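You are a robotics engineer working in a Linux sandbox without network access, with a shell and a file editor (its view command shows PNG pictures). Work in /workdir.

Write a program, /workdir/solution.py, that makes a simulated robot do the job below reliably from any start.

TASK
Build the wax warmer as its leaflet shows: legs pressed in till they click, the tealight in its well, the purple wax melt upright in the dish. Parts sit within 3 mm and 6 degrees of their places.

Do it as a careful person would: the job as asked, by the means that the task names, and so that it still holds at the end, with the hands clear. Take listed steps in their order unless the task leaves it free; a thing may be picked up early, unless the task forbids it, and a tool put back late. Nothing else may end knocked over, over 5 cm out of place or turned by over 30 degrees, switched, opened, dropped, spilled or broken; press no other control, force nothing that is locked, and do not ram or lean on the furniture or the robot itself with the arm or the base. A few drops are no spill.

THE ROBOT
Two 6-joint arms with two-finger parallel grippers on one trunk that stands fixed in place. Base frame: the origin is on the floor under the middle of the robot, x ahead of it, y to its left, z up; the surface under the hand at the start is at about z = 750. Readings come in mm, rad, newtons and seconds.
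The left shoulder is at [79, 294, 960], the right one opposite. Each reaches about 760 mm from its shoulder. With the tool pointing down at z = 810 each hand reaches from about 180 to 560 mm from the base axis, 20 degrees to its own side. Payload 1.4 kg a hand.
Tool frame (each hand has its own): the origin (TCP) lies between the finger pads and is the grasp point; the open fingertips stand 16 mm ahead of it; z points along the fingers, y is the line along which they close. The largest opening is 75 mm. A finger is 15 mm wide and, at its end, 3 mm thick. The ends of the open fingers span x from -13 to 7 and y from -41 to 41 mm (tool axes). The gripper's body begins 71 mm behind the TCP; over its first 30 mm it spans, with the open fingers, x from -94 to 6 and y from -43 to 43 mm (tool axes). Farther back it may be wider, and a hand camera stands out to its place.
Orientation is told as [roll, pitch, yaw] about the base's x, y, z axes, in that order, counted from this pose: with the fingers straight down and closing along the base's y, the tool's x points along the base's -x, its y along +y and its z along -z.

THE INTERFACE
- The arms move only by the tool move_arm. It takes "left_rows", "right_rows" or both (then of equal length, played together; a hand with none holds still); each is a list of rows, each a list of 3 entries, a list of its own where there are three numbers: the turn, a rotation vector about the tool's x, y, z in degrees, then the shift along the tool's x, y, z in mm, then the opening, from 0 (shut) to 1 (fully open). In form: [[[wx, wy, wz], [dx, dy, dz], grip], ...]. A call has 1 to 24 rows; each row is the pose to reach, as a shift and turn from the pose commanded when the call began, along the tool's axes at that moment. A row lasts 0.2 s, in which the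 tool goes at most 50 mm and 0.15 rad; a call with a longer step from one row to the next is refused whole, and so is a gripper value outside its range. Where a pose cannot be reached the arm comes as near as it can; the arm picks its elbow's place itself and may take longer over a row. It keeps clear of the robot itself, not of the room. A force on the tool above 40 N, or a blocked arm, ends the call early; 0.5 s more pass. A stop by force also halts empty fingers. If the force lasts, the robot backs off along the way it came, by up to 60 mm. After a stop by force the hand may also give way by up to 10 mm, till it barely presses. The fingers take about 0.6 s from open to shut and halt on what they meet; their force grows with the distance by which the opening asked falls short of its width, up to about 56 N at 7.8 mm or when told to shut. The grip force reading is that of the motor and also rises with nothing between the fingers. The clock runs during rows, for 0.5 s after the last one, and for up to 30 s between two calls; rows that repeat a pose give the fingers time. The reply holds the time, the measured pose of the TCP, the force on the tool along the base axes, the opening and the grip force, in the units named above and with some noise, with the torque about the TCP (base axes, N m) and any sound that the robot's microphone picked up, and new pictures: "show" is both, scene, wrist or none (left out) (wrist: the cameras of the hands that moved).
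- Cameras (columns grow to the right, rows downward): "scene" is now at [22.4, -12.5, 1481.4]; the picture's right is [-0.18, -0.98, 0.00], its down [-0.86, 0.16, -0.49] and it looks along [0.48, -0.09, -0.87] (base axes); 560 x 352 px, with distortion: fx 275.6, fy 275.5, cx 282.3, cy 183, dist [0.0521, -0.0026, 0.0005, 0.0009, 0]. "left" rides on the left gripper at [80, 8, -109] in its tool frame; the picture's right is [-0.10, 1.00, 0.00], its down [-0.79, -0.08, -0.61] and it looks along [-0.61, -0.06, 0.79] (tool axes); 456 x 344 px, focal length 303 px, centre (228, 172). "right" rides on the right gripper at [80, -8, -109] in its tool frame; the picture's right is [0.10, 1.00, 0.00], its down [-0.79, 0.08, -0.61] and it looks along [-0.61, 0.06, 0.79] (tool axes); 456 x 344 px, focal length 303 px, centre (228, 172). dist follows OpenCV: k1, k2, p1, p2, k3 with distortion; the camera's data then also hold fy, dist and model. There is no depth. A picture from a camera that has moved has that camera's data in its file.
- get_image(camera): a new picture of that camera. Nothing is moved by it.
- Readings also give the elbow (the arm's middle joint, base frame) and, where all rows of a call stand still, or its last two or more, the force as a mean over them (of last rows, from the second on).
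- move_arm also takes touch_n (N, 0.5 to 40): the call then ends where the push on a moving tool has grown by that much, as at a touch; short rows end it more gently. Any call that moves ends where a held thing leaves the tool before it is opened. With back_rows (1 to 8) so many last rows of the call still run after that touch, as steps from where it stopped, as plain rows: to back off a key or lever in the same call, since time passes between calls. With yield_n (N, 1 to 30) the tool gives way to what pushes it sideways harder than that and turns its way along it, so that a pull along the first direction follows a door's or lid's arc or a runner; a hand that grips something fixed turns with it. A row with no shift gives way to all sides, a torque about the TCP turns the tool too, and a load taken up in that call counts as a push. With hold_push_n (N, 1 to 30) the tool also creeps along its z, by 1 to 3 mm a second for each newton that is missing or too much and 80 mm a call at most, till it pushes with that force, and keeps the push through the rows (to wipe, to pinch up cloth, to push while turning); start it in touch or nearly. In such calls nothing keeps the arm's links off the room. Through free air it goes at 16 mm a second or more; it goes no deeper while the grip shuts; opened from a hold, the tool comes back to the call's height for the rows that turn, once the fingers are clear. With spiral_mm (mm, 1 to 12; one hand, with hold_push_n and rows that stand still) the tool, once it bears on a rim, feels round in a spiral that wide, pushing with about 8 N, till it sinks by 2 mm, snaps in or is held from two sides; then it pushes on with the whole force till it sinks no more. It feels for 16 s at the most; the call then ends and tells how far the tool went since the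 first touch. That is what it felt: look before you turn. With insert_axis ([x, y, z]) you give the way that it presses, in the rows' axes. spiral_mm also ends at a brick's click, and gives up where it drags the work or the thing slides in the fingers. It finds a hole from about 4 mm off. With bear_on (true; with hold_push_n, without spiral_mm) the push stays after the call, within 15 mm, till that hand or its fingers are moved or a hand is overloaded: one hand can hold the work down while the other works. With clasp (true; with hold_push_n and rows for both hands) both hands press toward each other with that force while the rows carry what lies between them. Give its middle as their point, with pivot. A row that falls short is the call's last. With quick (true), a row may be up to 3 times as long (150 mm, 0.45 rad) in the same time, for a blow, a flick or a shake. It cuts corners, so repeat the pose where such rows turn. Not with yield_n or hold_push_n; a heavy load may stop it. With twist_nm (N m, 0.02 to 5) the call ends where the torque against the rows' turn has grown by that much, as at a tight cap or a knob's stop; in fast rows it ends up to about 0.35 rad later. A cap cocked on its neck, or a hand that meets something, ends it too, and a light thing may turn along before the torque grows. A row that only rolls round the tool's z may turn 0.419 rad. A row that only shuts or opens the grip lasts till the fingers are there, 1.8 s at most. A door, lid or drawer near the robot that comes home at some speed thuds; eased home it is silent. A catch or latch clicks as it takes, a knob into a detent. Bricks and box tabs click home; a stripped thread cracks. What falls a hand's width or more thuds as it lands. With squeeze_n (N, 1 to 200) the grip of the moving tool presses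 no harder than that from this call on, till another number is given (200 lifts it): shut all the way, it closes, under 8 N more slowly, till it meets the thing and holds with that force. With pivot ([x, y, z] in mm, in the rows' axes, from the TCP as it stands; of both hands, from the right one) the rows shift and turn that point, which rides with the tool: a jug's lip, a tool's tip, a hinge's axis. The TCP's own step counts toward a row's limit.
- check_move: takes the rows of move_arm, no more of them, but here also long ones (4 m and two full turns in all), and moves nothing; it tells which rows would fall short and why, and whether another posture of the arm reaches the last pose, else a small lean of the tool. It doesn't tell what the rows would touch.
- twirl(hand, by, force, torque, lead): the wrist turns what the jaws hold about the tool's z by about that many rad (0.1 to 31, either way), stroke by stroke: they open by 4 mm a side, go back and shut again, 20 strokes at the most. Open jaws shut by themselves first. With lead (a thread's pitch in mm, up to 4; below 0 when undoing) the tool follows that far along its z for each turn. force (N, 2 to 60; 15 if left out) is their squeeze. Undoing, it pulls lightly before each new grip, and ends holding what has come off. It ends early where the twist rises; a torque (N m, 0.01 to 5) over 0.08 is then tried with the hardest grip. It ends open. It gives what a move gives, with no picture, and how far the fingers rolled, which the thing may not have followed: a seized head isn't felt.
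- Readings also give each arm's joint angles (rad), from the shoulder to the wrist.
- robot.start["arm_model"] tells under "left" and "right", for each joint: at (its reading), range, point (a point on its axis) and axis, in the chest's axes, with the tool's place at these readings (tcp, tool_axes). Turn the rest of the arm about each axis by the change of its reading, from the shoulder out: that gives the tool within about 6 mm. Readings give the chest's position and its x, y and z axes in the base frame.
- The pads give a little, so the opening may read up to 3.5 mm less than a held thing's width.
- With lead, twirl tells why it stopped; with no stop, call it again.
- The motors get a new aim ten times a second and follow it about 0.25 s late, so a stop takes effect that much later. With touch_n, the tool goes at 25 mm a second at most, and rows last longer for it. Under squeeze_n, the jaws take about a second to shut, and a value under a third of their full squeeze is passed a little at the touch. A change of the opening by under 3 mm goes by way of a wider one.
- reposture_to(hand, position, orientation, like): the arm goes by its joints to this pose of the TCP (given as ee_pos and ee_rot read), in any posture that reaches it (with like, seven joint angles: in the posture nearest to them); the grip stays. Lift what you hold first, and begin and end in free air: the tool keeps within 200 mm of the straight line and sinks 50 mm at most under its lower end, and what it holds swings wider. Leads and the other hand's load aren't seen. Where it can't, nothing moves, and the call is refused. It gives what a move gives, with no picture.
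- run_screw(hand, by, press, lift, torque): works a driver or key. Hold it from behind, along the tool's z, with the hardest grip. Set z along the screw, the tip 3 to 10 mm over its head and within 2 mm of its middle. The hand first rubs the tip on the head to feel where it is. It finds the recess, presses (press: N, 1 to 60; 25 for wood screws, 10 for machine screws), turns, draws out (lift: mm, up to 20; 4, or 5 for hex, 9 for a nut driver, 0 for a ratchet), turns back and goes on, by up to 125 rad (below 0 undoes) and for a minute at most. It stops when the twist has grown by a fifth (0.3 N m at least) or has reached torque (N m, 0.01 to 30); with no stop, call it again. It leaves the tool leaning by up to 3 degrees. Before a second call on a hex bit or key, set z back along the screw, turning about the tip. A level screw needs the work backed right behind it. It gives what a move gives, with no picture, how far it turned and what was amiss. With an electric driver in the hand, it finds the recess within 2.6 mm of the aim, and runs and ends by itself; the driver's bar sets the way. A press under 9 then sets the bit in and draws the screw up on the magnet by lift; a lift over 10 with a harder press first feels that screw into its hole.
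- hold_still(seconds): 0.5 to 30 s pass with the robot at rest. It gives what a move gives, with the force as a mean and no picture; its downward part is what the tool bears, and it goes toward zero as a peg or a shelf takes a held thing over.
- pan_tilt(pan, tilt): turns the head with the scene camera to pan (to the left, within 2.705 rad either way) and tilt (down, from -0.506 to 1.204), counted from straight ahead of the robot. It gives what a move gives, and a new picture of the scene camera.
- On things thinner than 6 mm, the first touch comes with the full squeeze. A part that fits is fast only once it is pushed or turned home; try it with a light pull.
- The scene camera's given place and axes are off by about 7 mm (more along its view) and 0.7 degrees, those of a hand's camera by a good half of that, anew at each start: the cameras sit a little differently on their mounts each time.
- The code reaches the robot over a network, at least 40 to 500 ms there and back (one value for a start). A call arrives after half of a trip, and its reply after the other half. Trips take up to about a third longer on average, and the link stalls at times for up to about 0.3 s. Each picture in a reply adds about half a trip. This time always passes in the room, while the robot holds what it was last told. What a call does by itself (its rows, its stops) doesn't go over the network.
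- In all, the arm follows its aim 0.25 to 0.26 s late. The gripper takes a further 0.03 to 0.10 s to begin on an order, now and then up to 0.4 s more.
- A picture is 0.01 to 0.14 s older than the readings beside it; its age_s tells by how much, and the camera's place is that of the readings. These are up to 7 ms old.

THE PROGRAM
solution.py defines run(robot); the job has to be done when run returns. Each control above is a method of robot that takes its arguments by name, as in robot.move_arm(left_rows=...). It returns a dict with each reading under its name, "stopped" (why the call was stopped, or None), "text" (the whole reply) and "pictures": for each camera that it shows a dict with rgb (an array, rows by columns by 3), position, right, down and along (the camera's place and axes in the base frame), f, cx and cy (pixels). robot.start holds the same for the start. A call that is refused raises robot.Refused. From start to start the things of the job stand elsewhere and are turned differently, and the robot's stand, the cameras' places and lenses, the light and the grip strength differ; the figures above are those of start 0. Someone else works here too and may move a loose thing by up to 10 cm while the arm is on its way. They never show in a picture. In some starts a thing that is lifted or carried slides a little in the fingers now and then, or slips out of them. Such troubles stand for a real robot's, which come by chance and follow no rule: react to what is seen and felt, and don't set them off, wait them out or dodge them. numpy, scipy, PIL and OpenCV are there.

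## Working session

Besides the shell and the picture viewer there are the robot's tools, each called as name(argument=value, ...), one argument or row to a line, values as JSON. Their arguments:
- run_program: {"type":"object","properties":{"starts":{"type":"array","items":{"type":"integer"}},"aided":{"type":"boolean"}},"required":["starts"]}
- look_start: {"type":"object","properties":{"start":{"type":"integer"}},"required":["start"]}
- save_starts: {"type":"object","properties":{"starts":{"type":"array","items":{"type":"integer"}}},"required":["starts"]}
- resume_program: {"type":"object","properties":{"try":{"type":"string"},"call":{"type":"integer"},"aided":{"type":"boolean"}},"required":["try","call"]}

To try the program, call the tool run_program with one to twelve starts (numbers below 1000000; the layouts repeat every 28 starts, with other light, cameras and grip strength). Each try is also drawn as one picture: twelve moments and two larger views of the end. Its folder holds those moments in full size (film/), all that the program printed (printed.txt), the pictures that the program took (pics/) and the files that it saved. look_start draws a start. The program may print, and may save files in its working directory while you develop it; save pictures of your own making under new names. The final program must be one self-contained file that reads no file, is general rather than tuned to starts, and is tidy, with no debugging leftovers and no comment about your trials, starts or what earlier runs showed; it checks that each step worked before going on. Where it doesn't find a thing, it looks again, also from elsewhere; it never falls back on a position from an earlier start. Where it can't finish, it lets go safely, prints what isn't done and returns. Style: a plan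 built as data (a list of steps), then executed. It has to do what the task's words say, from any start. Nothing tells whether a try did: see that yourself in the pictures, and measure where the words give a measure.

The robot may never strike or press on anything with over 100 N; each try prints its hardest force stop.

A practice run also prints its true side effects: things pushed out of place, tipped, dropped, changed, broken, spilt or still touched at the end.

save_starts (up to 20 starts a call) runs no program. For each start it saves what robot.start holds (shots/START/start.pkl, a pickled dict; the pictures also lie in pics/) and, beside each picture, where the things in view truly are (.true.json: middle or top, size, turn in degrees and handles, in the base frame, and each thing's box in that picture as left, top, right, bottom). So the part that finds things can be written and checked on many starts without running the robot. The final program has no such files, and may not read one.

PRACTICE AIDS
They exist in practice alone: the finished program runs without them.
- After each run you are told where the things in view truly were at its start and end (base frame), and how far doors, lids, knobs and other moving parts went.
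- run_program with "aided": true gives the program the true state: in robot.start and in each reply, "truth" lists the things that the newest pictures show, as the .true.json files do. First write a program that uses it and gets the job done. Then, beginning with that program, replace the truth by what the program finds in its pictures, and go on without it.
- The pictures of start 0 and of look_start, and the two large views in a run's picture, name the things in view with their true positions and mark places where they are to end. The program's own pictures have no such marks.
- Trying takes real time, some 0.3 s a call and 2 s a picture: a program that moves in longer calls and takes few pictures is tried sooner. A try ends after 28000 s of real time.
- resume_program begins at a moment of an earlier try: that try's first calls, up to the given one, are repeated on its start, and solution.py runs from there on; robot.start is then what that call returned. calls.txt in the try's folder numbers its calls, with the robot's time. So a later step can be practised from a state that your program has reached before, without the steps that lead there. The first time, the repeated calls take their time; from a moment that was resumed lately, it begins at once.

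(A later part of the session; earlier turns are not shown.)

run_program(
  starts=[0],
  aided=true,
)

```text
start 0: the program ran to its end; ended at 250 s after 130 calls; force stops 0; side effects: ww leg2 is still touched; picture: runs/015_start0/film.png
truly, at the start (base frame, mm): warmer base middle [543.0, 8.0, 761.0], turned -145.0 degrees; beeswax tealight middle [374.0, -13.0, 758.0], turned 112.0 degrees; dish ring middle [370.0, 161.0, 768.0], turned -54.0 degrees; warmer dish middle [356.0, -364.0, 763.0], turned -20.0 degrees; wax melt middle [328.0, -123.0, 762.0], turned -17.0 degrees; warmer leg middle [520.0, 250.0, 810.0], turned 82.0 degrees; warmer leg middle [514.0, 201.0, 810.0], turned 82.0 degrees; warmer leg middle [507.0, 151.0, 810.0], turned 82.0 degrees; ring rest middle [370.0, 161.0, 757.0], turned -74.0 degrees; leg block middle [514.0, 201.0, 761.0], turned -98.0 degrees; wax warmer leaflet middle [523.0, -305.0, 883.0], turned -90.0 degrees
truly, at the end (base frame, mm): warmer base middle [544.0, 8.0, 761.0], turned -145.0 degrees; beeswax tealight middle [543.0, 7.0, 775.0], turned 86.0 degrees; dish ring middle [370.0, 161.0, 768.0], turned -54.0 degrees; warmer dish middle [356.0, -364.0, 763.0], turned -20.0 degrees; wax melt middle [328.0, -123.0, 762.0], turned -17.0 degrees; warmer leg middle [520.0, 250.0, 810.0], turned 82.0 degrees; warmer leg middle [514.0, 201.0, 810.0], turned 82.0 degrees; warmer leg middle [567.0, -25.0, 810.0], turned 35.0 degrees; leg block middle [514.0, 201.0, 761.0], turned -98.0 degrees; ring rest middle [370.0, 161.0, 757.0], turned -74.0 degrees; wax warmer leaflet middle [523.0, -305.0, 883.0], turned -90.0 degrees
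ed in row 4 (right hand): the arm was blocked; the commanded pose is now the measured one
```

```bash
cd /workdir && ls && wc -l src/*.py && cat dbg.sh mk.sh && ./dbg.sh 015 "GRASP leg 1" | cut -c1-260 | tail -60
```

```text
core.py
dbg.sh
dev
ed.py
mk.sh
mont.py
pics
runs
shots
show.py
solution.py
src
start0
v
   86 src/a_geometry.py
  185 src/b_shapes.py
   78 src/c_belief.py
  225 src/d_arm.py
  231 src/e_vision.py
  135 src/f_plan.py
  351 src/g_job.py
 1291 total
#!/bin/bash
# dbg.sh run [from-pattern] : compact log
f=$(ls -d /workdir/runs/$1* | tail -1)/dbg.txt
grep -v "^  File\|^    [a-z~^_]*[ =(]\|^    *[~^]\|\['taken'\]" $f | sed -n "/${2:-.}/,\$p" | sed 's/  */ /g' | cut -c1-${3:-170}
#!/bin/bash
cd /workdir; cat src/[a-g]_*.py > core.py; cat core.py dev/tail.py > solution.py; python3 -c "import ast;ast.parse(open('solution.py').read())"
GRASP leg 1 pressed in right pitch 40 head 42 -> -5 cpu 29
pick cpu 29
 #92 r n2 p [ 194.7 -524.2 1054.4] F [0 0 0] w 40.1 
 #93 r n24 p [ 313.2 -42.1 1053.3] F [ 0 -1 -1] w 40.1 
 #94 r n13 p [505.7 147.1 910.4] F [ 0 -2 1] w 40.1 
 pic #96 r leg(14 100 d0.8)
 #97 r n4 p [505.1 142.9 854.8] F [-2 -2 0] w 40.1 
 pic #99 r leg(62 100 d0.5)
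 #100 r n4 p [508.9 139.9 837.6] F [0 1 0] w 40.1 
 #101 r n7 p [505.3 142.1 834.9] F [1 0 0] w 40.1 
 #102 r n8 p [508. 143.6 844.7] F [-2 -2 0] w 40.1 
 #103 r n4 p [506. 141.9 837.8] F [ 1 -1 0] w 40.1 
 pic #105 r leg(67 100 d1.5)
 #106 r n4 p [509.3 144.7 825.8] F [3 3 1] w 40.1 
 pic #108 r leg(73 100 d0.8)
 #109 r n2 p [507.2 144.4 822. ] F [-1 1 0] w 10.8 
 #110 r n6 p [504.9 142.2 849.6] F [-1 0 -2] w 10.8 
place cpu 33
 #111 r n17 p [566.1 -26.6 858.3] F [ 3 1 -1] w 10.8 
watch cpu 34
 #112 l n2 p [ 185.1 525.6 1054.4] F [ 0 -1 0] w 74.9 
 #113 l n24 p [ 512.1 278.6 1025.2] F [2 0 1] w 74.9 
 #114 l n10 p [518.7 118.6 906.7] F [1 0 1] w 74.9 
 pic #116 l base(122 96 d1.5) leg(28 75 d0.7) dish!(49 52 d0.0)
 pic #117 r base(27 100 d1.2) leg(50 86 d0.8)
 = off [ 0.5 2.1 38.8] tilt 0.7 in hand [35.1 -0.2 50.1] -39.8
 #118 r n4 p [565.2 -28.4 837.6] F [-1 -1 0] w 10.8 
 #119 r n5 p [567.4 -28.3 835.4] F [0 0 0] w 10.8 
 #120 r n6 p [564.5 -28.4 831.3] F [1 2 0] w 10.8 
 #121 r n6 p [566.3 -28.6 834.4] F [0 0 0] w 10.8 
 #122 r n6 p [565.7 -28.9 833.2] F [1 0 0] w 10.8 
 pic #124 l base(115 96 d0.2) leg(28 100 d0.5) dish!(39 33 d0.0)
 pic #125 r base(63 94 d0.3) leg(50 96 d0.2)
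 = off [-0.4 -0.1 14. ] tilt 0.1 in hand [35.1 -0.2 50. ] -39.8
 #126 r n4 p [566.9 -28.8 829.6] F [-1 -1 1] w 10.8 
 #127 r n4 p [565.2 -28.9 823.2] F [0 0 4] w 10.8 
 #128 r n3 p [564.3 -29.1 818.3] F [1 2 7] w 10.8 
 #129 r n4 p [563.3 -30.4 814.6] F [-1 1 19] w 10.8 ['heard: snap']
 #130 r n4 p [566.2 -29.1 819.1] F [0 0 0] w 10.8 stopped in row 4 (right hand): the arm was blocked; the commanded pose is now the measured one ['stops so far: 1', 'stop
MISHAP the right arm was stopped: stopped in row 4 (right hand): the arm was blocked; the commanded pose is now the measured one
Traceback (most recent call last):
<run_path>.Mishap: the right arm was stopped: stopped in row 4 (right hand): the arm was blocked; the commanded pose is now the measured one

END base [548.3 4.2 749.7] -25 tilt 0.1
END leg block [519.7 197.8 750.2] -8 tilt 0.1
END ring [375.1 158.6 763.8] 65 tilt 0.1
END dish [ 355.7 -366.7 750.1] 0 tilt 0.1
END tealight [548.3 3.6 766.8] -25 tilt 0.4
END melt [ 330.5 -125.6 749.7] 0 tilt 0.0
END leg [572.1 -29.9 761.3] -55 tilt 0.3
END leg [520. 197.8 761.4] -8 tilt 0.2
END leg [527.2 248. 761.3] -8 tilt 0.2
END leaflet [ 526.4 -307.8 750. ] -1 tilt 0.0
END ring rest [361. 163. 750.] 0 tilt 0.0
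```

```bash
cd /workdir && cat src/a_geometry.py src/b_shapes.py src/c_belief.py
```

```text
"""Build the wax warmer: tealight, three legs, ring, dish and melt on the base.

The arms are soft and their readings are some degrees off, so one Kalman filter holds the errors of
the arms and cameras together with the poses of all things, and every picture corrects it through
the outlines of the known shapes. One hand carries a part while the other watches from the side.
Lengths are in mm, angles in rad.
"""
from collections import namedtuple
from dataclasses import dataclass
from itertools import product

import cv2
import numpy as np

TABLE = 750.0
UP = np.array([0.0, 0.0, 1.0])
DEG = np.pi / 180


class Mishap(Exception):
    """A step did not go as it should."""


# ---------------------------------------------------------------- geometry

def unit(v):
    return v / np.maximum(np.linalg.norm(v, axis=-1, keepdims=True), 1e-9)


def wrap(angle, period=2 * np.pi):
    return (angle + period / 2) % period - period / 2


def rotation(vector):
    return cv2.Rodrigues(np.array(vector, float))[0]


def rotation_vector(R):
    axis = np.array([R[2, 1] - R[1, 2], R[0, 2] - R[2, 0], R[1, 0] - R[0, 1]])
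    return unit(axis) * np.arctan2(np.linalg.norm(axis), np.trace(R) - 1)


def rx(angle):
    return rotation([angle, 0, 0])


def ry(angle):
    return rotation([0, angle, 0])


def rz(angle):
    return rotation([0, 0, angle])


def frame(R=np.eye(3), position=(0, 0, 0)):
    T = np.eye(4)
    T[:3, :3], T[:3, 3] = R, position
    return T


def invert(T):
    return frame(T[:3, :3].T, -T[:3, :3].T @ T[:3, 3])


def apply(T, points):
    return np.asarray(points, float) @ T[:3, :3].T + T[:3, 3]


def raised(T, height):
    return frame(T[:3, :3], T[:3, 3] + height * UP)


def yaw_of(T):
    return np.arctan2(T[1, 0], T[0, 0])


def tilt_of(T):
    return np.arccos(np.clip(T[2, 2], -1, 1))


def adjoint(T):
    """Takes a small turn and shift in the axes of T to a twist about the origin."""
    R, p = T[:3, :3], T[:3, 3]
    return np.block([[R, np.zeros((3, 3))], [np.cross(p, R.T).T, R]])


# ---------------------------------------------------------------- shapes

# How the colour's shares change on crossing an edge inwards; ANY takes every change.
GREEN, PURPLE, WAX = (-1.5, 1.5, 0), (0.5, -1, 0.5), (0.5, 0.5, -1)
BRASS, WOOD, ANY = (0.5, 0.1, -0.6), (1.5, -0.9, -0.6), (0, 0, 0)
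DARK, LIGHT = (-0.4, -0.5, -0.1), (0.4, 0.5, 0.1)

# Limits of log(R/G), log(B/G) and log(G), each counted from the colour of the table.
COLOURS = {
    'table': ((-0.09, 0.08), (-0.14, 0.07), (-0.7, 0.35)),
    'green': ((-0.8, -0.22), (-0.2, 0.2), (-0.9, 0.6)),
    'black': ((-0.2, 0.1), (0.0, 0.4), (-2.6, -0.6)),
    'white': ((-0.13, 0.04), (0.08, 0.3), (-0.35, 0.9)),
    'purple': ((0.15, 1.2), (0.35, 1.8), (-1.6, 0.4)),
    'wax': ((-0.08, 0.3), (-1.4, -0.17), (0.05, 0.9)),
    'wood': ((0.1, 0.7), (-2.0, -0.16), (-1.0, 0.3)),
}

# trace(eye, pixels per mm) gives the points, tangents and inward directions of an edge.
# A keyed edge shows the spin; a faint one helps a fit but need not show.
Edge = namedtuple('Edge', 'trace tint faint keyed', defaults=[False, False])


def corner(eye, points, wall, face, part):
    """Of a sharp edge: what stands out as an 'outline', shows as a 'crease', or is the 'border' of its face."""
    sight = unit(eye - points)
    on_wall, on_face = (wall * sight).sum(1), sight @ face
    keep = {'outline': (on_wall * on_face < 0) & (abs(on_wall) > 0.08),
            'crease': (on_wall > 0.15) & (on_face > 0.1), 'border': on_face > 0.1}[part]
    inward = -wall - face if part == 'outline' else -wall
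    return points[keep], np.cross(wall, face)[keep], inward[keep]


def rim(radius, z, tint, part='outline', up=1, out=1, centre=(0, 0), faint=False):
    def trace(eye, scale):
        turn = np.linspace(0, 2 * np.pi, int(np.clip(1.8 * radius * scale, 14, 80)), endpoint=False)
        radial = np.stack([np.cos(turn), np.sin(turn), 0 * turn], 1)
        return corner(eye, radius * radial + [*centre, z], out * radial, up * UP, part)
    return Edge(trace, tint, faint, any(centre))


def flank(r0, z0, r1, z1, tint, faint=False):
    def trace(eye, scale):
        slope, away = (r1 - r0) / (z1 - z0), np.hypot(eye[0], eye[1])
        cosine = (r0 + slope * (eye[2] - z0)) / max(away, 1e-6)
        share = np.tile(np.linspace(0.12, 0.88, int((z1 - z0) * scale / 5) + 1), 2 * (abs(cosine) < 0.9))
        sides = np.repeat([1, -1], len(share) // 2)
        turn = np.arctan2(eye[1], eye[0]) + sides * np.arccos(np.clip(cosine, -1, 1))
        radial = np.stack([np.cos(turn), np.sin(turn), 0 * turn], 1)
        along = slope * radial + UP
        return r0 * radial + z0 * UP + (z1 - z0) * share[:, None] * along, along, -radial
    return Edge(trace, tint, faint)


def line(a, b, inward, tint, ledge=False):
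    a, b = np.array(a, float), np.array(b, float)

    def trace(eye, scale):
        count = int(np.clip(np.linalg.norm(b - a) * scale / 4, 3, 20))
        points = a + np.linspace(0.12, 0.88, count)[:, None] * (b - a)
        inwards = np.tile(np.array(inward, float), (count, 1))
        if ledge:
            return corner(eye, points, -inwards, UP, 'outline')
        return points, np.tile(b - a, (count, 1)), inwards
    return Edge(trace, tint)


def tubes(*parts):
    """Distance from a stack of tubes, each given as (inner radius, outer radius, bottom, top)."""
    def distance(p):
        r, z = np.hypot(p[..., 0], p[..., 1]), p[..., 2]
        gaps = [(np.maximum(r - outer, (inner or -99) - r), np.maximum(low - z, z - high))
                for inner, outer, low, high in parts]
        return np.min([np.where((a > 0) & (b > 0), np.hypot(a, b), np.maximum(a, b)) for a, b in gaps], 0)
    return distance


def box(half_x, half_y, height):
    return lambda p: np.max(abs(p - [0, 0, height / 2]) - [half_x, half_y, height / 2], -1)


def easel(p):
    return np.max([abs(p[..., 1]) - 210, (abs(p[..., 0]) - 100 + p[..., 2] * 0.36) * 0.94, p[..., 2] - 267], 0)


def disc(outer, inner=0):
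    return lambda x, y: (np.hypot(x, y) < outer) & (np.hypot(x, y) >= inner)


def strip(x0, x1, half_y):
    return lambda x, y: (x > x0) & (x < x1) & (abs(y) < half_y)


# A thing seen from above: its colour, the patch that has it, the patch's height, the headings to try,
# and how far back the table shows round it.
Mark = namedtuple('Mark', 'colour patch height headings back', defaults=[(0,), np.inf])
# Width between the fingers, opening on the way, height of the fingertips, distance from the axis, force.
Grip = namedtuple('Grip', 'width opening tips offset squeeze')


@dataclass
class Shape:
    name: str
    radius: float
    height: float
    distance: object
    edges: list
    mark: Mark = None
    grip: Grip = None


HOLES = [(41 * np.cos(a * DEG), 41 * np.sin(a * DEG)) for a in (90, 210, 330)]

BASE = Shape('base', 55, 22, tubes((0, 55, 0, 17), (21, 55, 0, 21.5)),
             [rim(55, 22, GREEN), rim(55, 22, LIGHT, 'crease'), flank(55, 2, 55, 20, GREEN),
              rim(19.1, 18.35, LIGHT, faint=True)] + [rim(3.95, 21.7, DARK, 'border', centre=hole) for hole in HOLES],
             Mark('green', disc(54), 13))
TEALIGHT = Shape('tealight', 19, 16, tubes((0, 18.8, 0, 15.8)),
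                 [rim(17.4, 16.3, WAX, 'border'), rim(19, 0, ANY, up=-1, faint=True), flank(19, 1, 19, 15, ANY, True)],
                 Mark('wax', disc(16), 16), Grip(38, 66, 7, 0, 14))
LEG = Shape('leg', 6, 98, tubes((0, 5.6, 11, 86), (0, 3.8, 0, 11), (0, 2, 86, 97)),
            [flank(5.7, 12, 5.7, 85, BRASS), rim(5.7, 11, BRASS, up=-1), rim(5.7, 85.9, BRASS),
             flank(2.3, 89, 2.3, 94, BRASS), flank(3.8, 1, 3.8, 8, BRASS), rim(3.5, 0, BRASS, up=-1)],
            None, Grip(12, 40, 44, 0, 200))
RING = Shape('ring', 51, 8, tubes((24.5, 50.6, 0, 7.7)),
             [rim(50.55, 8, DARK), rim(24.55, 8, DARK, out=-1), rim(50.55, 8, LIGHT, 'crease', faint=True),
              rim(50.55, 0, DARK, up=-1, faint=True), rim(24.55, 0, DARK, up=-1, out=-1, faint=True)]
             + [rim(3.4, 7.8, ANY, 'border', centre=hole) for hole in HOLES],
             Mark('black', disc(50, 26), 18), Grip(27, 48, 1.0, 37.2, 40))
DISH = Shape('dish', 29, 26, tubes((26.2, 28.8, 14, 25.8), (22.5, 25, 8, 14), (0, 19, 0, 3)),
             [rim(29, 26, ANY, 'border'), rim(26, 26, LIGHT, out=-1), rim(29, 14, ANY, up=-1, faint=True),
              rim(17.8, 3.4, ANY, faint=True), flank(29, 14, 29, 26, ANY, True)],
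             Mark('white', disc(27), 18), Grip(58, 75, 13, 0, 18))
MELT = Shape('melt', 15, 24, tubes((0, 11, 0, 12), (0, 12.6, 12, 23.8)),
             [rim(14.5, 24, PURPLE), rim(14.5, 24, ANY, 'crease', faint=True), rim(11, 0, PURPLE, up=-1),
              flank(11, 0, 14.5, 24, PURPLE)],
             Mark('purple', disc(14), 15), Grip(29.5, 56, 14, 0, 12))
BLOCK = Shape('leg block', 80, 22, box(28, 75, 22),
              [line((28 * s, -75, 22), (28 * s, 75, 22), (-s, 0, 0), WOOD, True) for s in (1, -1)]
              + [line((-28, 75 * s, 22), (28, 75 * s, 22), (0, -s, 0), WOOD, True) for s in (1, -1)],
              Mark('wood', strip(-32, 32, 75), 12, np.arange(-90, 90, 7.5) * DEG))
REST = Shape('ring rest', 59, 14, tubes((0, 56, 0, 13.5)), [])
LEAFLET = Shape('leaflet', 232, 265, easel,
                [line((-97, -210, 4), (-97, 210, 4), (0.36, 0, 1), (-0.3, 0, 1))]
                + [line((-96, 210 * s, 4), (-30, 210 * s, 187), (0, -s, 0), (-0.3, 0, 1)) for s in (1, -1)],
                Mark('white', strip(-97, -60, 210), 0, np.arange(-20, 21, 4) * DEG, -60))


def finger_edges(width):
    """The outline of both fingers as the hand's own camera sees it, in tool axes."""
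    edges = []
    for s in (1, -1):
        y = s * width / 2
        edges += [line((-8.3, y, 16), (-35.7, y, -24), (1, 0, 0), DARK),
                  line((6.25, y, 16), (-8.3, y, 16), (0, 0, -1), DARK),
                  line((6.25, y + s * 1.6, 16), (6.25, y + s * 6.25, -10), (0, -s, 0), DARK),
                  line((6.25, y + s * 8.2, -16), (6.25, y + s * 14.95, -32), (0, -s, 0), DARK)]
    return edges


def finger_thickness(z):
    return np.interp(z, (-62, -32, -16, -10, 16), (30, 15, 8.3, 6.3, 2.5))


def gripper_distance(p, width):
    """Distance of points in tool axes from the fingers and the gripper's body."""
    x, y, z = p[..., 0], abs(p[..., 1]) - width / 2, p[..., 2]
    finger = np.max([x - 6.3, 0.8 * (0.75 * (z - 16) - 8.3 - x), -y, y - finger_thickness(z), z - 16, -62 - z], 0)
    body, camera = box(50, 45, 140)(p - [-44, 0, -202]), box(50, 22, 24)(p - [56, 0, -128])
    return np.min([finger, body, camera], 0)


def gripper_spheres(width):
    """Centres (tool axes) and radii of spheres that fill the gripper, and which are fingertips."""
    spheres = []
    for z, s in product((13.5, 5, -5, -17, -31, -47), (1, -1)):
        half, back = finger_thickness(z) / 2, -8.3 - 0.85 * (16 - z)
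        for x in np.linspace(back + half, 6.3 - half, 3 if z > 0 else 5):
            spheres.append((x, s * (width / 2 + half), z, half + 1))
    spheres += [(x, y, z, 20) for x, y, z in product((-75, -44, -13), (-27, 0, 27), (-80, -110))]
    spheres += [(-44, 0, -138, 38), (25, 0, -112, 14), (45, 0, -112, 14), (65, 0, -112, 16), (88, 0, -116, 28)]
    spheres = np.array(spheres, float)
    return spheres[:, :3], spheres[:, 3], spheres[:, 2] > -20


# ---------------------------------------------------------------- what is believed about arms and things

class Belief:
    """Mean and covariance of all errors."""
    SIZE = 144

    def __init__(self):
        self.mean, self.cov, self.used = np.zeros(self.SIZE), np.zeros((self.SIZE, self.SIZE)), 0

    def add(self, sigma, mean=0.0):
        at = slice(self.used, self.used + len(sigma))
        self.used = at.stop
        self.reset(at, sigma, mean)
        return at

    def reset(self, at, sigma, mean=0.0):
        self.fade(at, 0.0, sigma)
        self.mean[at] = mean

    def fade(self, at, keep, sigma):
        """Keep only a share of what is known about some errors."""
        self.mean[at] *= keep
        self.cov[at] *= keep
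        self.cov[:, at] *= keep
        self.cov[at, at] += (1 - keep ** 2) * np.diag(np.square(sigma))


class Body:
    """A frame that rides on another one, or stands in the room, with six errors: turn, then shift."""

    def __init__(self, belief, shape=None, parent=None, local=None, sigma=np.zeros(6)):
        self.belief, self.shape, self.parent, self.local = belief, shape, parent, local
        self.at = belief.add(sigma)

    @property
    def known(self):
        return self.local is not None and (self.parent is None or self.parent.known)

    def put(self, parent, local, sigma):
        self.parent, self.local = parent, local
        self.belief.reset(self.at, sigma)

    def relative(self):
        error = self.belief.mean[self.at]
        return self.local @ frame(rotation(error[:3]), error[3:])

    def pose(self):
        return self.relative() if self.parent is None else self.parent.pose() @ self.relative()

    def jacobian(self):
        J = np.zeros((6, Belief.SIZE)) if self.parent is None else self.parent.jacobian()
        J[:, self.at] += adjoint(self.pose())
        return J

    def attach(self, parent):
        """From now on ride on another frame, from the same pose."""
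        T, J, belief = self.pose(), self.jacobian(), self.belief
        change = np.eye(Belief.SIZE)
        change[self.at] = adjoint(invert(T)) @ (J if parent is None else J - parent.jacobian())
        belief.cov = change @ belief.cov @ change.T
        belief.mean[self.at] = 0
        self.parent, self.local = parent, T if parent is None else invert(parent.pose()) @ T

    def loosen(self, sigma, axes=None):
        """Allow for an unknown turn and shift in the given axes, else in the body's own."""
        A = np.eye(6) if axes is None else adjoint(invert(self.pose()) @ axes)
        self.belief.cov[self.at, self.at] += A @ np.diag(np.square(sigma)) @ A.T

    def spin_known(self):
        return self.belief.cov[self.at, self.at][2, 2] < (8 * DEG) ** 2

    def edges(self):
        return [edge for edge in self.shape.edges if self.spin_known() or not edge.keyed]

    def distance(self, points):
        return self.shape.distance(apply(invert(self.pose()), points))
```

```bash
cd /workdir && cat src/d_arm.py src/e_vision.py
```

```text
# ---------------------------------------------------------------- the arms

TOOL_DOWN = np.diag([-1.0, 1.0, -1.0])
WRIST_TO_TCP = np.array([44, 0, 166.3])
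LOWEST = np.array([-2.58, -0.45, 0.24, -1.535, 0.035, -2.059])
HIGHEST = np.array([2.58, 2.059, 3.054, 1.535, 3.106, 2.059])
STIFFNESS = np.array([80, 80, 80, 10, 10, 10.0])                   # N m per rad
FRICTION = np.array([3.5, 7, 6, 5, 4, 4]) / 1000                   # lag behind the command
DRIFT = np.array([2.5, 2.5, 2.5, 3.5, 3.5, 3.5]) / 1000            # error that changes with the posture
FULL_OPENING = 75.0


class Arm:
    """Kinematics, errors and motion of one arm. As a frame it is the tool."""
    known = True

    def __init__(self, link, side, belief):
        self.link, self.side, self.belief = link, side, belief
        self.sign = 1 if side == 'left' else -1
        self.shoulder = np.array([60, 300 * self.sign, 960.0])
        self.park = np.array([-1.05, -0.1, 1.6, 1.35, np.pi / 2, 0])
        self.offset = belief.add(np.array([18, 18, 18, 30, 30, 35]) / 1000)
        self.sag = belief.add(np.array([0, 0.7, 0.7, 4, 5, 0]) / 1000, np.array([0, 1, 0.5, 7, 10, 0]) / 1000)
        self.slack = belief.add(np.full(6, 0.001), np.array([-0.002, 0, 0, 0, 0, 0]))
        self.drift = belief.add(DRIFT)
        self.reading = self.command = self.read()
        self.way, self.push, self.grip, self.held = np.zeros(6), np.zeros(6), 1.0, None
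        self.take_reading()
        self.camera = Body(belief, None, self, invert(self.forward(self.reading)) @ camera_pose(
            link.robot.start['pictures'][side]), [0.006, 0.006, 0.006, 3, 3.5, 5])

    # kinematics

    def chain(self, q):
        """A point on each joint's axis, the axes, and the pose of the tool."""
        s = self.sign
        swing = rz(-s * q[0])
        upper = swing @ ry(q[1])
        fore = upper @ ry(q[2] - np.pi / 2)
        wrist = fore @ ry(q[3] - np.pi / 2)
        palm = wrist @ rx(s * (q[4] - np.pi / 2))
        R = palm @ rz(s * q[5]) @ TOOL_DOWN
        points = np.cumsum([self.shoulder, swing @ [20, 0, 0], upper @ [0, 0, 264], fore @ [245, 0, 60],
                            wrist @ [0, 0, -74], np.zeros(3)], 0)
        axes = np.array([-s * UP, swing[:, 1], swing[:, 1], swing[:, 1], s * wrist[:, 0], s * palm[:, 2]])
        return points, axes, frame(R, points[-1] + R @ WRIST_TO_TCP)

    def forward(self, q):
        return self.chain(q)[2]

    def inverse(self, T, margin=0.0):
        """Joint angles for a pose of the tool, or None where it is out of reach."""
        w = apply(T, -WRIST_TO_TCP) - self.shoulder
        swing = np.arctan2(w[1], w[0])
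        M = rz(-swing) @ T[:3, :3] @ TOOL_DOWN
        pitch = np.arctan2(M[0, 2], M[2, 2])
        out, up = np.hypot(w[0], w[1]) - 20 + 74 * np.sin(pitch), w[2] + 74 * np.cos(pitch)
        upper, fore = 264, np.hypot(245, 60)
        cosine = (out ** 2 + up ** 2 - upper ** 2 - fore ** 2) / (2 * upper * fore)
        if abs(cosine) > 1:
            return None
        bend = np.arccos(cosine)
        lift = np.arctan2(out, up) - np.arctan2(fore * np.sin(bend), upper + fore * cosine)
        elbow = bend + np.arctan2(60, 245)
        q = np.array([-self.sign * swing, lift, elbow, pitch - lift - elbow + np.pi,
                      np.pi / 2 - self.sign * np.arcsin(np.clip(M[1, 2], -1, 1)),
                      self.sign * np.arctan2(M[1, 0], M[1, 1])])
        return q if (q > LOWEST + margin).all() and (q < HIGHEST - margin).all() else None

    def reach(self, T):
        q = self.inverse(T)
        if q is None:
            raise Mishap(f'the {self.side} hand cannot reach that far')
        return q

    def heading_to(self, point):
        return np.arctan2(*(point - self.shoulder)[1::-1])

    def weight_torque(self, q):
        points, axes, T = self.chain(q)
        centres = np.array([*(points[1:4] + points[2:5]) / 2, points[4], points[4] + T[:3, :3] @ [5, 0, 70]])
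        weights = np.outer([1.47, 0.98, 0.47, 0.4, 0.75], -9.81 * UP)
        return np.array([axes[j] @ np.cross(centres - points[j], weights)[max(j - 1, 0):].sum(0) / 1000
                         for j in range(6)])

    # where the hand truly is

    def read(self):
        """The joint angles as read, refined by the finer reading of the tool's place."""
        q = np.delete(np.array(self.link.reply[f'{self.side}_joint angles'], float), 2)
        points, axes, T = self.chain(q)
        J = np.cross(axes, T[:3, 3] - points).T
        return q + J.T @ np.linalg.solve(J @ J.T + 200 ** 2 * np.eye(3), self.link.reply[f'{self.side}_ee_pos'] - T[:3, 3])

    def take_reading(self):
        before, self.reading = self.reading, self.read()
        self.width = self.link.reply[f'{self.side}_gripper_width']
        self.torque = self.weight_torque(self.reading)
        self.belief.fade(self.drift, np.exp(-np.linalg.norm(self.reading - before) / 0.8 - 0.005), DRIFT)

    def error(self, torque, way):
        mean = self.belief.mean
        return mean[self.offset] + mean[self.sag] * torque + mean[self.slack] * way + mean[self.drift]

    def joints(self):
        return self.reading + self.error(self.torque, self.way)

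    def pose(self):
        return self.forward(self.joints())

    def jacobian(self):
        points, axes, _ = self.chain(self.joints())
        twists, J = np.vstack([axes.T, np.cross(points, axes).T]), np.zeros((6, Belief.SIZE))
        for at, factor in ((self.offset, 1), (self.sag, self.torque), (self.slack, self.way), (self.drift, 1)):
            J[:, at] = twists * factor
        return J

    def edges(self):
        return finger_edges(self.width)

    def distance(self, points):
        return gripper_distance(apply(invert(self.pose()), points), self.width)

    def spheres(self, q, width):
        """Centres and radii of spheres that fill the arm, and which are fingertips."""
        points, _, T = self.chain(q)
        centres, radii, tips = gripper_spheres(width)
        links = np.vstack([np.linspace(points[i], points[i + 1], n) for i, n in ((1, 4), (2, 7), (3, 3))])
        return (np.vstack([apply(T, centres), links]), np.r_[radii, np.full(len(links), 38)],
                np.r_[tips, np.zeros(len(links), bool)])

    # motion

    def send(self, commands, **options):
        """Play joint commands as rows of move_arm."""
        for first in range(0, len(commands), 24):
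            batch, origin = commands[first:first + 24], invert(self.forward(self.command))
            steps = [origin @ self.forward(q) for q in batch]
            rows = [[(rotation_vector(T[:3, :3]) / DEG).tolist(), T[:3, 3].tolist(), self.grip] for T in steps]
            reply = self.link.call('move_arm', **{f'{self.side}_rows': rows}, **options)
            self.command = batch[-1]
            if reply['stopped'] or 'out of reach' in reply['text']:
                self.command = self.reading + self.push
                raise Mishap(f'the {self.side} arm was stopped: {reply["stopped"] or "out of reach"}')
        return reply

    def paced(self, commands, step, ease=True):
        """Rows through joint commands, none of them longer than `step`."""
        corners = np.array([self.command, *commands])
        fine = np.vstack([np.linspace(a, b, 8, endpoint=False) for a, b in zip(corners, corners[1:])] + [corners[-1]])
        poses = [self.forward(q) for q in fine]
        moves = [invert(a) @ b for a, b in zip(poses, poses[1:])]
        length = np.cumsum([0] + [max(np.linalg.norm(T[:3, 3]), 330 * np.linalg.norm(rotation_vector(T[:3, :3])), 1e-6)
                                  for T in moves])
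        share = np.linspace(0, 1, int(length[-1] / step * (1.35 if ease else 1)) + 2)[1:]
        if ease:
            share = share - 0.35 * np.sin(2 * np.pi * share) / (2 * np.pi)
        return list(np.array([np.interp(share * length[-1], length, joint) for joint in fine.T]).T)

    def follow(self, path, step=38.0, free=True):
        """Move through true joint angles, making up for friction and for the errors of the readings."""
        commands, way, before = [], self.way, self.joints()
        for q in path:
            way = np.where(abs(q - before) > 0.004, np.sign(q - before), way)
            push = self.push + FRICTION * (way - self.way)
            commands.append(np.clip(q - self.error(self.weight_torque(q), way) + push, LOWEST, HIGHEST))
            before = q
        rows = self.paced(commands, step)
        self.way, self.push = way, push
        reply = self.send(rows)
        if free:
            self.push = self.command - self.reading
        return reply

    def glide(self, T, step=12.0, free=True):
        """Move the tool in a straight line."""
        start = self.pose()
        turn, shift = rotation_vector(start[:3, :3].T @ T[:3, :3]), T[:3, 3] - start[:3, 3]
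        shares = np.linspace(0, 1, int(np.linalg.norm(shift) / 20) + 2)[1:]
        path = [self.reach(frame(start[:3, :3] @ rotation(turn * s), start[:3, 3] + shift * s)) for s in shares]
        return self.follow(path, step, free)

    def settle(self, T, point=np.zeros(3), within=0.6):
        """Come down onto a pose, again if need be: the joints stop alike only after like strokes."""
        q = self.reach(T)
        back = self.reach(raised(T, 7)) - q
        back = np.where(abs(back) > 0.008, back, 0.008 * np.where(abs(back) > 0.001, np.sign(back), 1))
        for _ in range(4):
            self.follow([q + back, q], 10.0)
            miss = apply(self.pose(), point) - apply(T, point)
            if np.linalg.norm(miss * [1, 1, 0.4]) < within:
                return

    def press(self, T, point, force):
        """Hold the tool at T and push a point of it straight down, by setting each joint off as its spring needs."""
        q = self.reach(T)
        points, axes, _ = self.chain(q)
        torque = (axes * np.cross(apply(T, point) - points, -force * UP)).sum(1) / 1000
        command = np.clip(q - self.error(self.torque, self.way) + self.push + torque / STIFFNESS, LOWEST, HIGHEST)
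        return self.send(self.paced([command], 12.0, ease=False))

    def set_opening(self, width, **options):
        self.grip = min(width / FULL_OPENING, 1.0)
        return self.send([self.command] * 2, **options)


class Link:
    """The robot, with the arms kept up to date on every reply."""

    def __init__(self, robot, belief):
        self.robot, self.reply = robot, robot.start
        self.arms = [Arm(self, side, belief) for side in ('left', 'right')]

    def call(self, control, **arguments):
        try:
            reply = getattr(self.robot, control)(**arguments)
        except self.robot.Refused as refusal:
            raise Mishap(f'{control} was refused: {refusal}') from refusal
        if 'left_joint angles' in reply:
            self.reply = reply
            for arm in self.arms:
                arm.take_reading()
        return reply


# ---------------------------------------------------------------- seeing

Outline = namedtuple('Outline', 'pixels normals tints sure curves motion')
RAY_STEPS = np.r_[np.arange(2.5, 30, 2.5), np.arange(30, 330, 4.0)]


def camera_pose(data):
    U, _, V = np.linalg.svd(np.array([data['right'], data['down'], data['along']], float).T)
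    return frame(U @ V, data['position'])


def sample(image, pixels):
    flat = (pixels.reshape(len(pixels), -1, 2) - 0.5).astype(np.float32)
    values = cv2.remap(image, flat, None, cv2.INTER_CUBIC, borderMode=cv2.BORDER_REPLICATE)
    return values.reshape(pixels.shape[:-1] + image.shape[2:])


def response(change, level, tints):
    """How well colour changes across edges agree with the expected ones, whatever the light."""
    change = 140 * change / (level + 25)
    signed = (change * tints[:, None]).sum(-1)
    return np.where(tints.any(1)[:, None], signed, np.linalg.norm(change, axis=-1) / 1.7)


def hidden(eye, points, solids, owner=None):
    """Which points have something between them and the eye."""
    rays = points[:, None] + RAY_STEPS[:, None] * unit(eye - points)[:, None]
    rays = np.where(RAY_STEPS[:, None] < np.linalg.norm(eye - points, axis=1)[:, None, None] - 35, rays, 1e4)
    blocked = np.zeros(len(points), bool)
    for solid in solids:
        if isinstance(solid, Arm):
            blocked |= (solid.distance(rays) < 1.5).any(1)
        elif solid.distance(rays[::4, ::4]).min() < 40:
            blocked |= (solid.distance(rays) < (-0.3 if solid is owner else 0.3)).any(1)
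    return blocked


class Picture:
    """One picture, and the fitting of shapes to it."""

    def __init__(self, data, camera, solids):
        self.camera, self.belief, self.solids = camera, camera.belief, solids
        self.focal, self.centre = data['f'], np.array([data['cx'], data['cy']], float)
        rgb = np.ascontiguousarray(data['rgb'])
        if 'dist' in data:
            K = np.array([[data['f'], 0, data['cx']], [0, data.get('fy', data['f']), data['cy']], [0, 0, 1]])
            square = np.array([[data['f'], 0, data['cx']], [0, data['f'], data['cy']], [0, 0, 1]])
            rgb = cv2.undistort(rgb, K, np.array(data['dist'], float), None, square)
        self.image = rgb.astype(np.float32)
        self.blurred = cv2.GaussianBlur(self.image, (0, 0), 1.3)
        self.size = np.array(rgb.shape[1::-1])
        self.random = np.random.default_rng(0)
        self.table_colour = None

    def project(self, points):
        """Pixels of points in the room, and whether they lie in the picture."""
        X = apply(invert(self.camera.pose()), points)
        pixels = self.focal * X[..., :2] / np.maximum(X[..., 2:], 1) + self.centre
        return pixels, (X[..., 2] > 40) & ((pixels > 4) & (pixels < self.size - 4)).all(-1)

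    # outlines

    def outline(self, body, edges=None, spin=0.0, solids=None):
        """The visible edge points of a body, and how a twist of the body would move them."""
        T, camera = body.pose() @ frame(rz(spin)), self.camera.pose()
        eye, edges = apply(invert(T), camera[:3, 3]), edges or body.edges()
        traces = [edge.trace(eye, self.focal / np.linalg.norm(eye)) for edge in edges]
        curves = np.repeat(np.arange(len(edges)), [len(trace[0]) for trace in traces])
        points, tangents, inward = (np.vstack(part) for part in zip(*traces))
        points = apply(T, points)
        pixels, keep = self.project(points)
        keep &= points[:, 2] > TABLE + 2.5
        if keep.any() and not isinstance(body, Arm):
            keep[keep] = ~hidden(camera[:3, 3], points[keep], self.solids if solids is None else solids, body)
        points, pixels, curves = points[keep], pixels[keep], curves[keep]
        depth = (points - camera[:3, 3]) @ camera[:3, 2]
        slopes = (self.focal * camera[:3, :2].T - (pixels - self.centre)[:, :, None] * camera[:3, 2])
        slopes /= depth[:, None, None]
        along, inside = (np.einsum('nij,nj->ni', slopes, v[keep] @ T[:3, :3].T) for v in (tangents, inward))
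        normals = unit(along[:, ::-1] * [1, -1])
        normals *= np.sign((normals * inside).sum(1, keepdims=True))
        motion = np.concatenate([np.cross(points[:, None], slopes), slopes], 2)
        tints, sure = np.array([edge.tint for edge in edges], float), np.array([not edge.faint for edge in edges])
        return Outline(pixels, normals, tints[curves], sure[curves], curves, motion)

    def agreement(self, outline, shifts):
        """For each of some ways to shift the edge points, how much of the outline the picture shows there."""
        at, across = outline.pixels[:, None] + shifts, 2 * outline.normals[:, None]
        inside, outside = sample(self.blurred, at + across), sample(self.blurred, at - across)
        strength = np.maximum(response(inside - outside, (inside + outside) / 2, outline.tints), 0)
        return np.average(strength / (strength + 14), 0, 0.3 + outline.sure)

    def best_shift(self, outline, spread):
        """Search the poses that the belief allows for the one which the picture shows."""
        values, vectors = np.linalg.eigh(spread)
        moves = outline.motion @ (vectors * np.sqrt(np.maximum(values, 0)))
        sway, best, scale = np.sqrt(np.square(moves).sum((1, 2)).mean()), np.zeros(6), 1.5
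        while sway * scale > 2:
            trials = best + scale * self.random.standard_normal((int(np.clip(5 * (sway * scale) ** 2, 200, 4000)), 6))
            trials[0] = best
            score = self.agreement(outline, (moves @ trials.T).transpose(0, 2, 1)) - 0.002 * np.square(trials).sum(1)
            best, scale = trials[score.argmax()], scale / 3.5
        return moves @ best

    def find_edges(self, outline, pixels, reach):
        """Distance from each point to the edge nearest along its normal, and whether there is one."""
        steps = np.arange(-reach - 1.5, reach + 1.6, 0.5)
        normals = outline.normals[:, None]
        at = pixels[:, None] + steps[:, None] * normals
        profile = sum(sample(self.image, at + side * normals[..., ::-1] * [1, -1]) for side in (-0.8, 0, 0.8)) / 3
        slope = response(profile[:, 4:] - profile[:, :-4], profile.mean(1, keepdims=True), outline.tints)
        steps = steps[3:-3]
        before, here, after = slope[:, :-2], slope[:, 1:-1], slope[:, 2:]
        peaks = np.where((here >= after) & (here > before), here * np.exp(-0.5 * (steps / reach) ** 2), 0)
        best = np.arange(len(peaks)), peaks.argmax(1)
        bend = np.minimum(before[best] - 2 * here[best] + after[best], -1e-6)
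        return steps[best[1]] + np.clip(0.25 * (before[best] - after[best]) / bend, -0.25, 0.25), peaks[best] > 6

    def fit(self, body, search=True):
        """Correct the belief by a body's outline. True if it fits, False if not, None if too little is in view."""
        belief, outline = self.belief, self.outline(body)
        if outline.sure.sum() < 9:
            return None
        prior, J = belief.mean.copy(), body.jacobian() - self.camera.jacobian()
        spread = J @ belief.cov @ J.T
        shift = self.best_shift(outline, spread) if search else 0 * outline.pixels
        for reach in (4, 2.5, 2):
            offsets, found = self.find_edges(outline, outline.pixels + shift, reach)
            H = np.einsum('ni,nij->nj', outline.normals, outline.motion)
            measured = offsets + (shift * outline.normals).sum(1) + H @ J @ (belief.mean - prior)
            same = outline.curves[:, None] == np.unique(outline.curves)
            trust = found * np.minimum(1, 16 / (same @ same.sum(0))) / 0.45 ** 2
            misses = offsets
            for scale in (reach / 2, reach / 3, reach / 4):
                weights = trust / (1 + (misses / scale) ** 2) ** 2
                shared = weights[:, None] * same          # each curve may be off as a whole by a part of a pixel
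                W = np.diag(weights) - shared / (shared.sum(0) + 1 / 0.35 ** 2) @ shared.T
                gain = np.linalg.solve(np.eye(6) + H.T @ W @ H @ spread, H.T @ W)
                pull = gain @ measured
                misses = measured - H @ spread @ pull
            belief.mean = prior + belief.cov @ J.T @ pull
            if reach > 2:
                outline = self.outline(body)
                shift = 0 * outline.pixels
                if outline.sure.sum() < 9:
                    belief.mean = prior
                    return None
        if np.mean((found & (abs(misses) < 1.1))[outline.sure]) < 0.55 or pull @ spread @ pull > 30:
            belief.mean = prior
            return False
        cov = belief.cov - belief.cov @ J.T @ gain @ H @ J @ belief.cov
        belief.cov = (cov + cov.T) / 2
        return True

    def fit_spin(self, body):
        """Turn a thing with three holes until they lie where the picture has them."""
        holes, spins = [edge for edge in body.shape.edges if edge.keyed], np.arange(-60, 60, 2) * DEG
        scores = np.zeros(len(spins))
        for i, spin in enumerate(spins):
            outline = self.outline(body, holes, spin, [s for s in self.solids if isinstance(s, Arm)])
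            if len(outline.pixels) >= 16:
                scores[i] = self.agreement(outline, np.zeros((1, 1, 2)))[0]
        best = scores.argmax()
        rival = scores[abs(wrap(spins - spins[best], 120 * DEG)) > 14 * DEG].max()
        if scores[best] > 0.3 and scores[best] > 1.4 * rival:
            body.attach(body.parent)
            body.local = body.local @ frame(rz(spins[best]))
            turn = np.eye(Belief.SIZE)
            turn[body.at, body.at] = adjoint(frame(rz(-spins[best])))
            self.belief.cov = turn @ self.belief.cov @ turn.T
            self.belief.reset(slice(body.at.start + 2, body.at.start + 3), [3 * DEG])

    def track(self, body, search=True):
        fits = self.fit(body, search)
        if fits and not body.spin_known():
            self.fit_spin(body)
            if body.spin_known():
                self.fit(body)
        return fits

    # searching the table

    def colours(self, points):
        """log(R/G), log(B/G) and log(G) at points in the room; not a number where they are out of view."""
        pixels, inside = self.project(points)
        r, g, b = np.moveaxis(np.log(np.maximum(sample(self.image, pixels), 0) + 6), -1, 0)
        return np.where(inside[..., None], np.stack([r - g, b - g, g], -1), np.nan)

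    def search(self, mark, leaflet=None):
        """Where on the table a coloured patch fits best, and how well, from 0 to 1."""
        cell = 3.0
        x, y = np.meshgrid(np.arange(100, 850, cell), np.arange(-800, 650, cell), indexing='ij')
        points = np.stack([x, y, np.full(x.shape, TABLE + mark.height)], -1)
        colours = self.colours(points)
        if self.table_colour is None:
            middle = colours[(abs(x - 450) < 190) & (abs(y + 30) < 300) & (colours[..., 2] > 4.4)]
            self.table_colour = np.median(middle, 0) if len(middle) > 500 else np.array([0.06, -0.2, 5.1])
        colours = np.nan_to_num(colours - self.table_colour, nan=9.0)

        def share(name):
            low, high = np.array(COLOURS[name]).T
            inside = np.minimum(colours - low, high - colours) / [0.04, 0.05, 0.2]
            return np.clip(inside.min(-1) + 0.5, 0, 1).astype(np.float32)

        own, table = share(mark.colour), share('table')
        if leaflet is not None:
            T = leaflet.pose()
            face = self.project(apply(T, [(-99, 213, 0), (-99, -213, 0), (0, -213, 270), (0, 213, 270)]))[0]
            cover = cv2.fillConvexPoly(np.zeros(self.image.shape[:2], np.float32), face.astype(np.int32), 1.0)
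            covered = sample(cover, self.project(points)[0]) > 0.5
            own[covered | (x > T[0, 3] + 130)] = 0
            table[covered] = 0.5
        best = (0.0, None)
        grid = np.stack(np.meshgrid(*[np.arange(-85, 86) * cell] * 2, [0], indexing='ij'), -1)[:, :, 0]
        for heading in mark.headings:
            u, v, _ = np.moveaxis(grid @ rz(heading), -1, 0)
            patch = mark.patch(u, v)
            gap = cv2.distanceTransform(np.uint8(~patch), cv2.DIST_L2, 5) * cell
            around = (gap > 8) & (gap < 22) & (u < mark.back)
            window = np.ix_(*[abs(grid[..., i]).max(1 - i) <= abs(grid[gap < 22, i]).max() for i in (0, 1)])

            def mean(values, kernel):
                return cv2.filter2D(values, -1, np.float32(kernel[window] / kernel.sum()))

            score = mean(own, patch) * (1 - mean(own, around)) * np.minimum(mean(table, around) / 0.35, 1)
            at = np.unravel_index(score.argmax(), score.shape)
            if score[at] > best[0]:
                best = (score[at], frame(rz(heading), (x[at], y[at], TABLE)))
        return best
```

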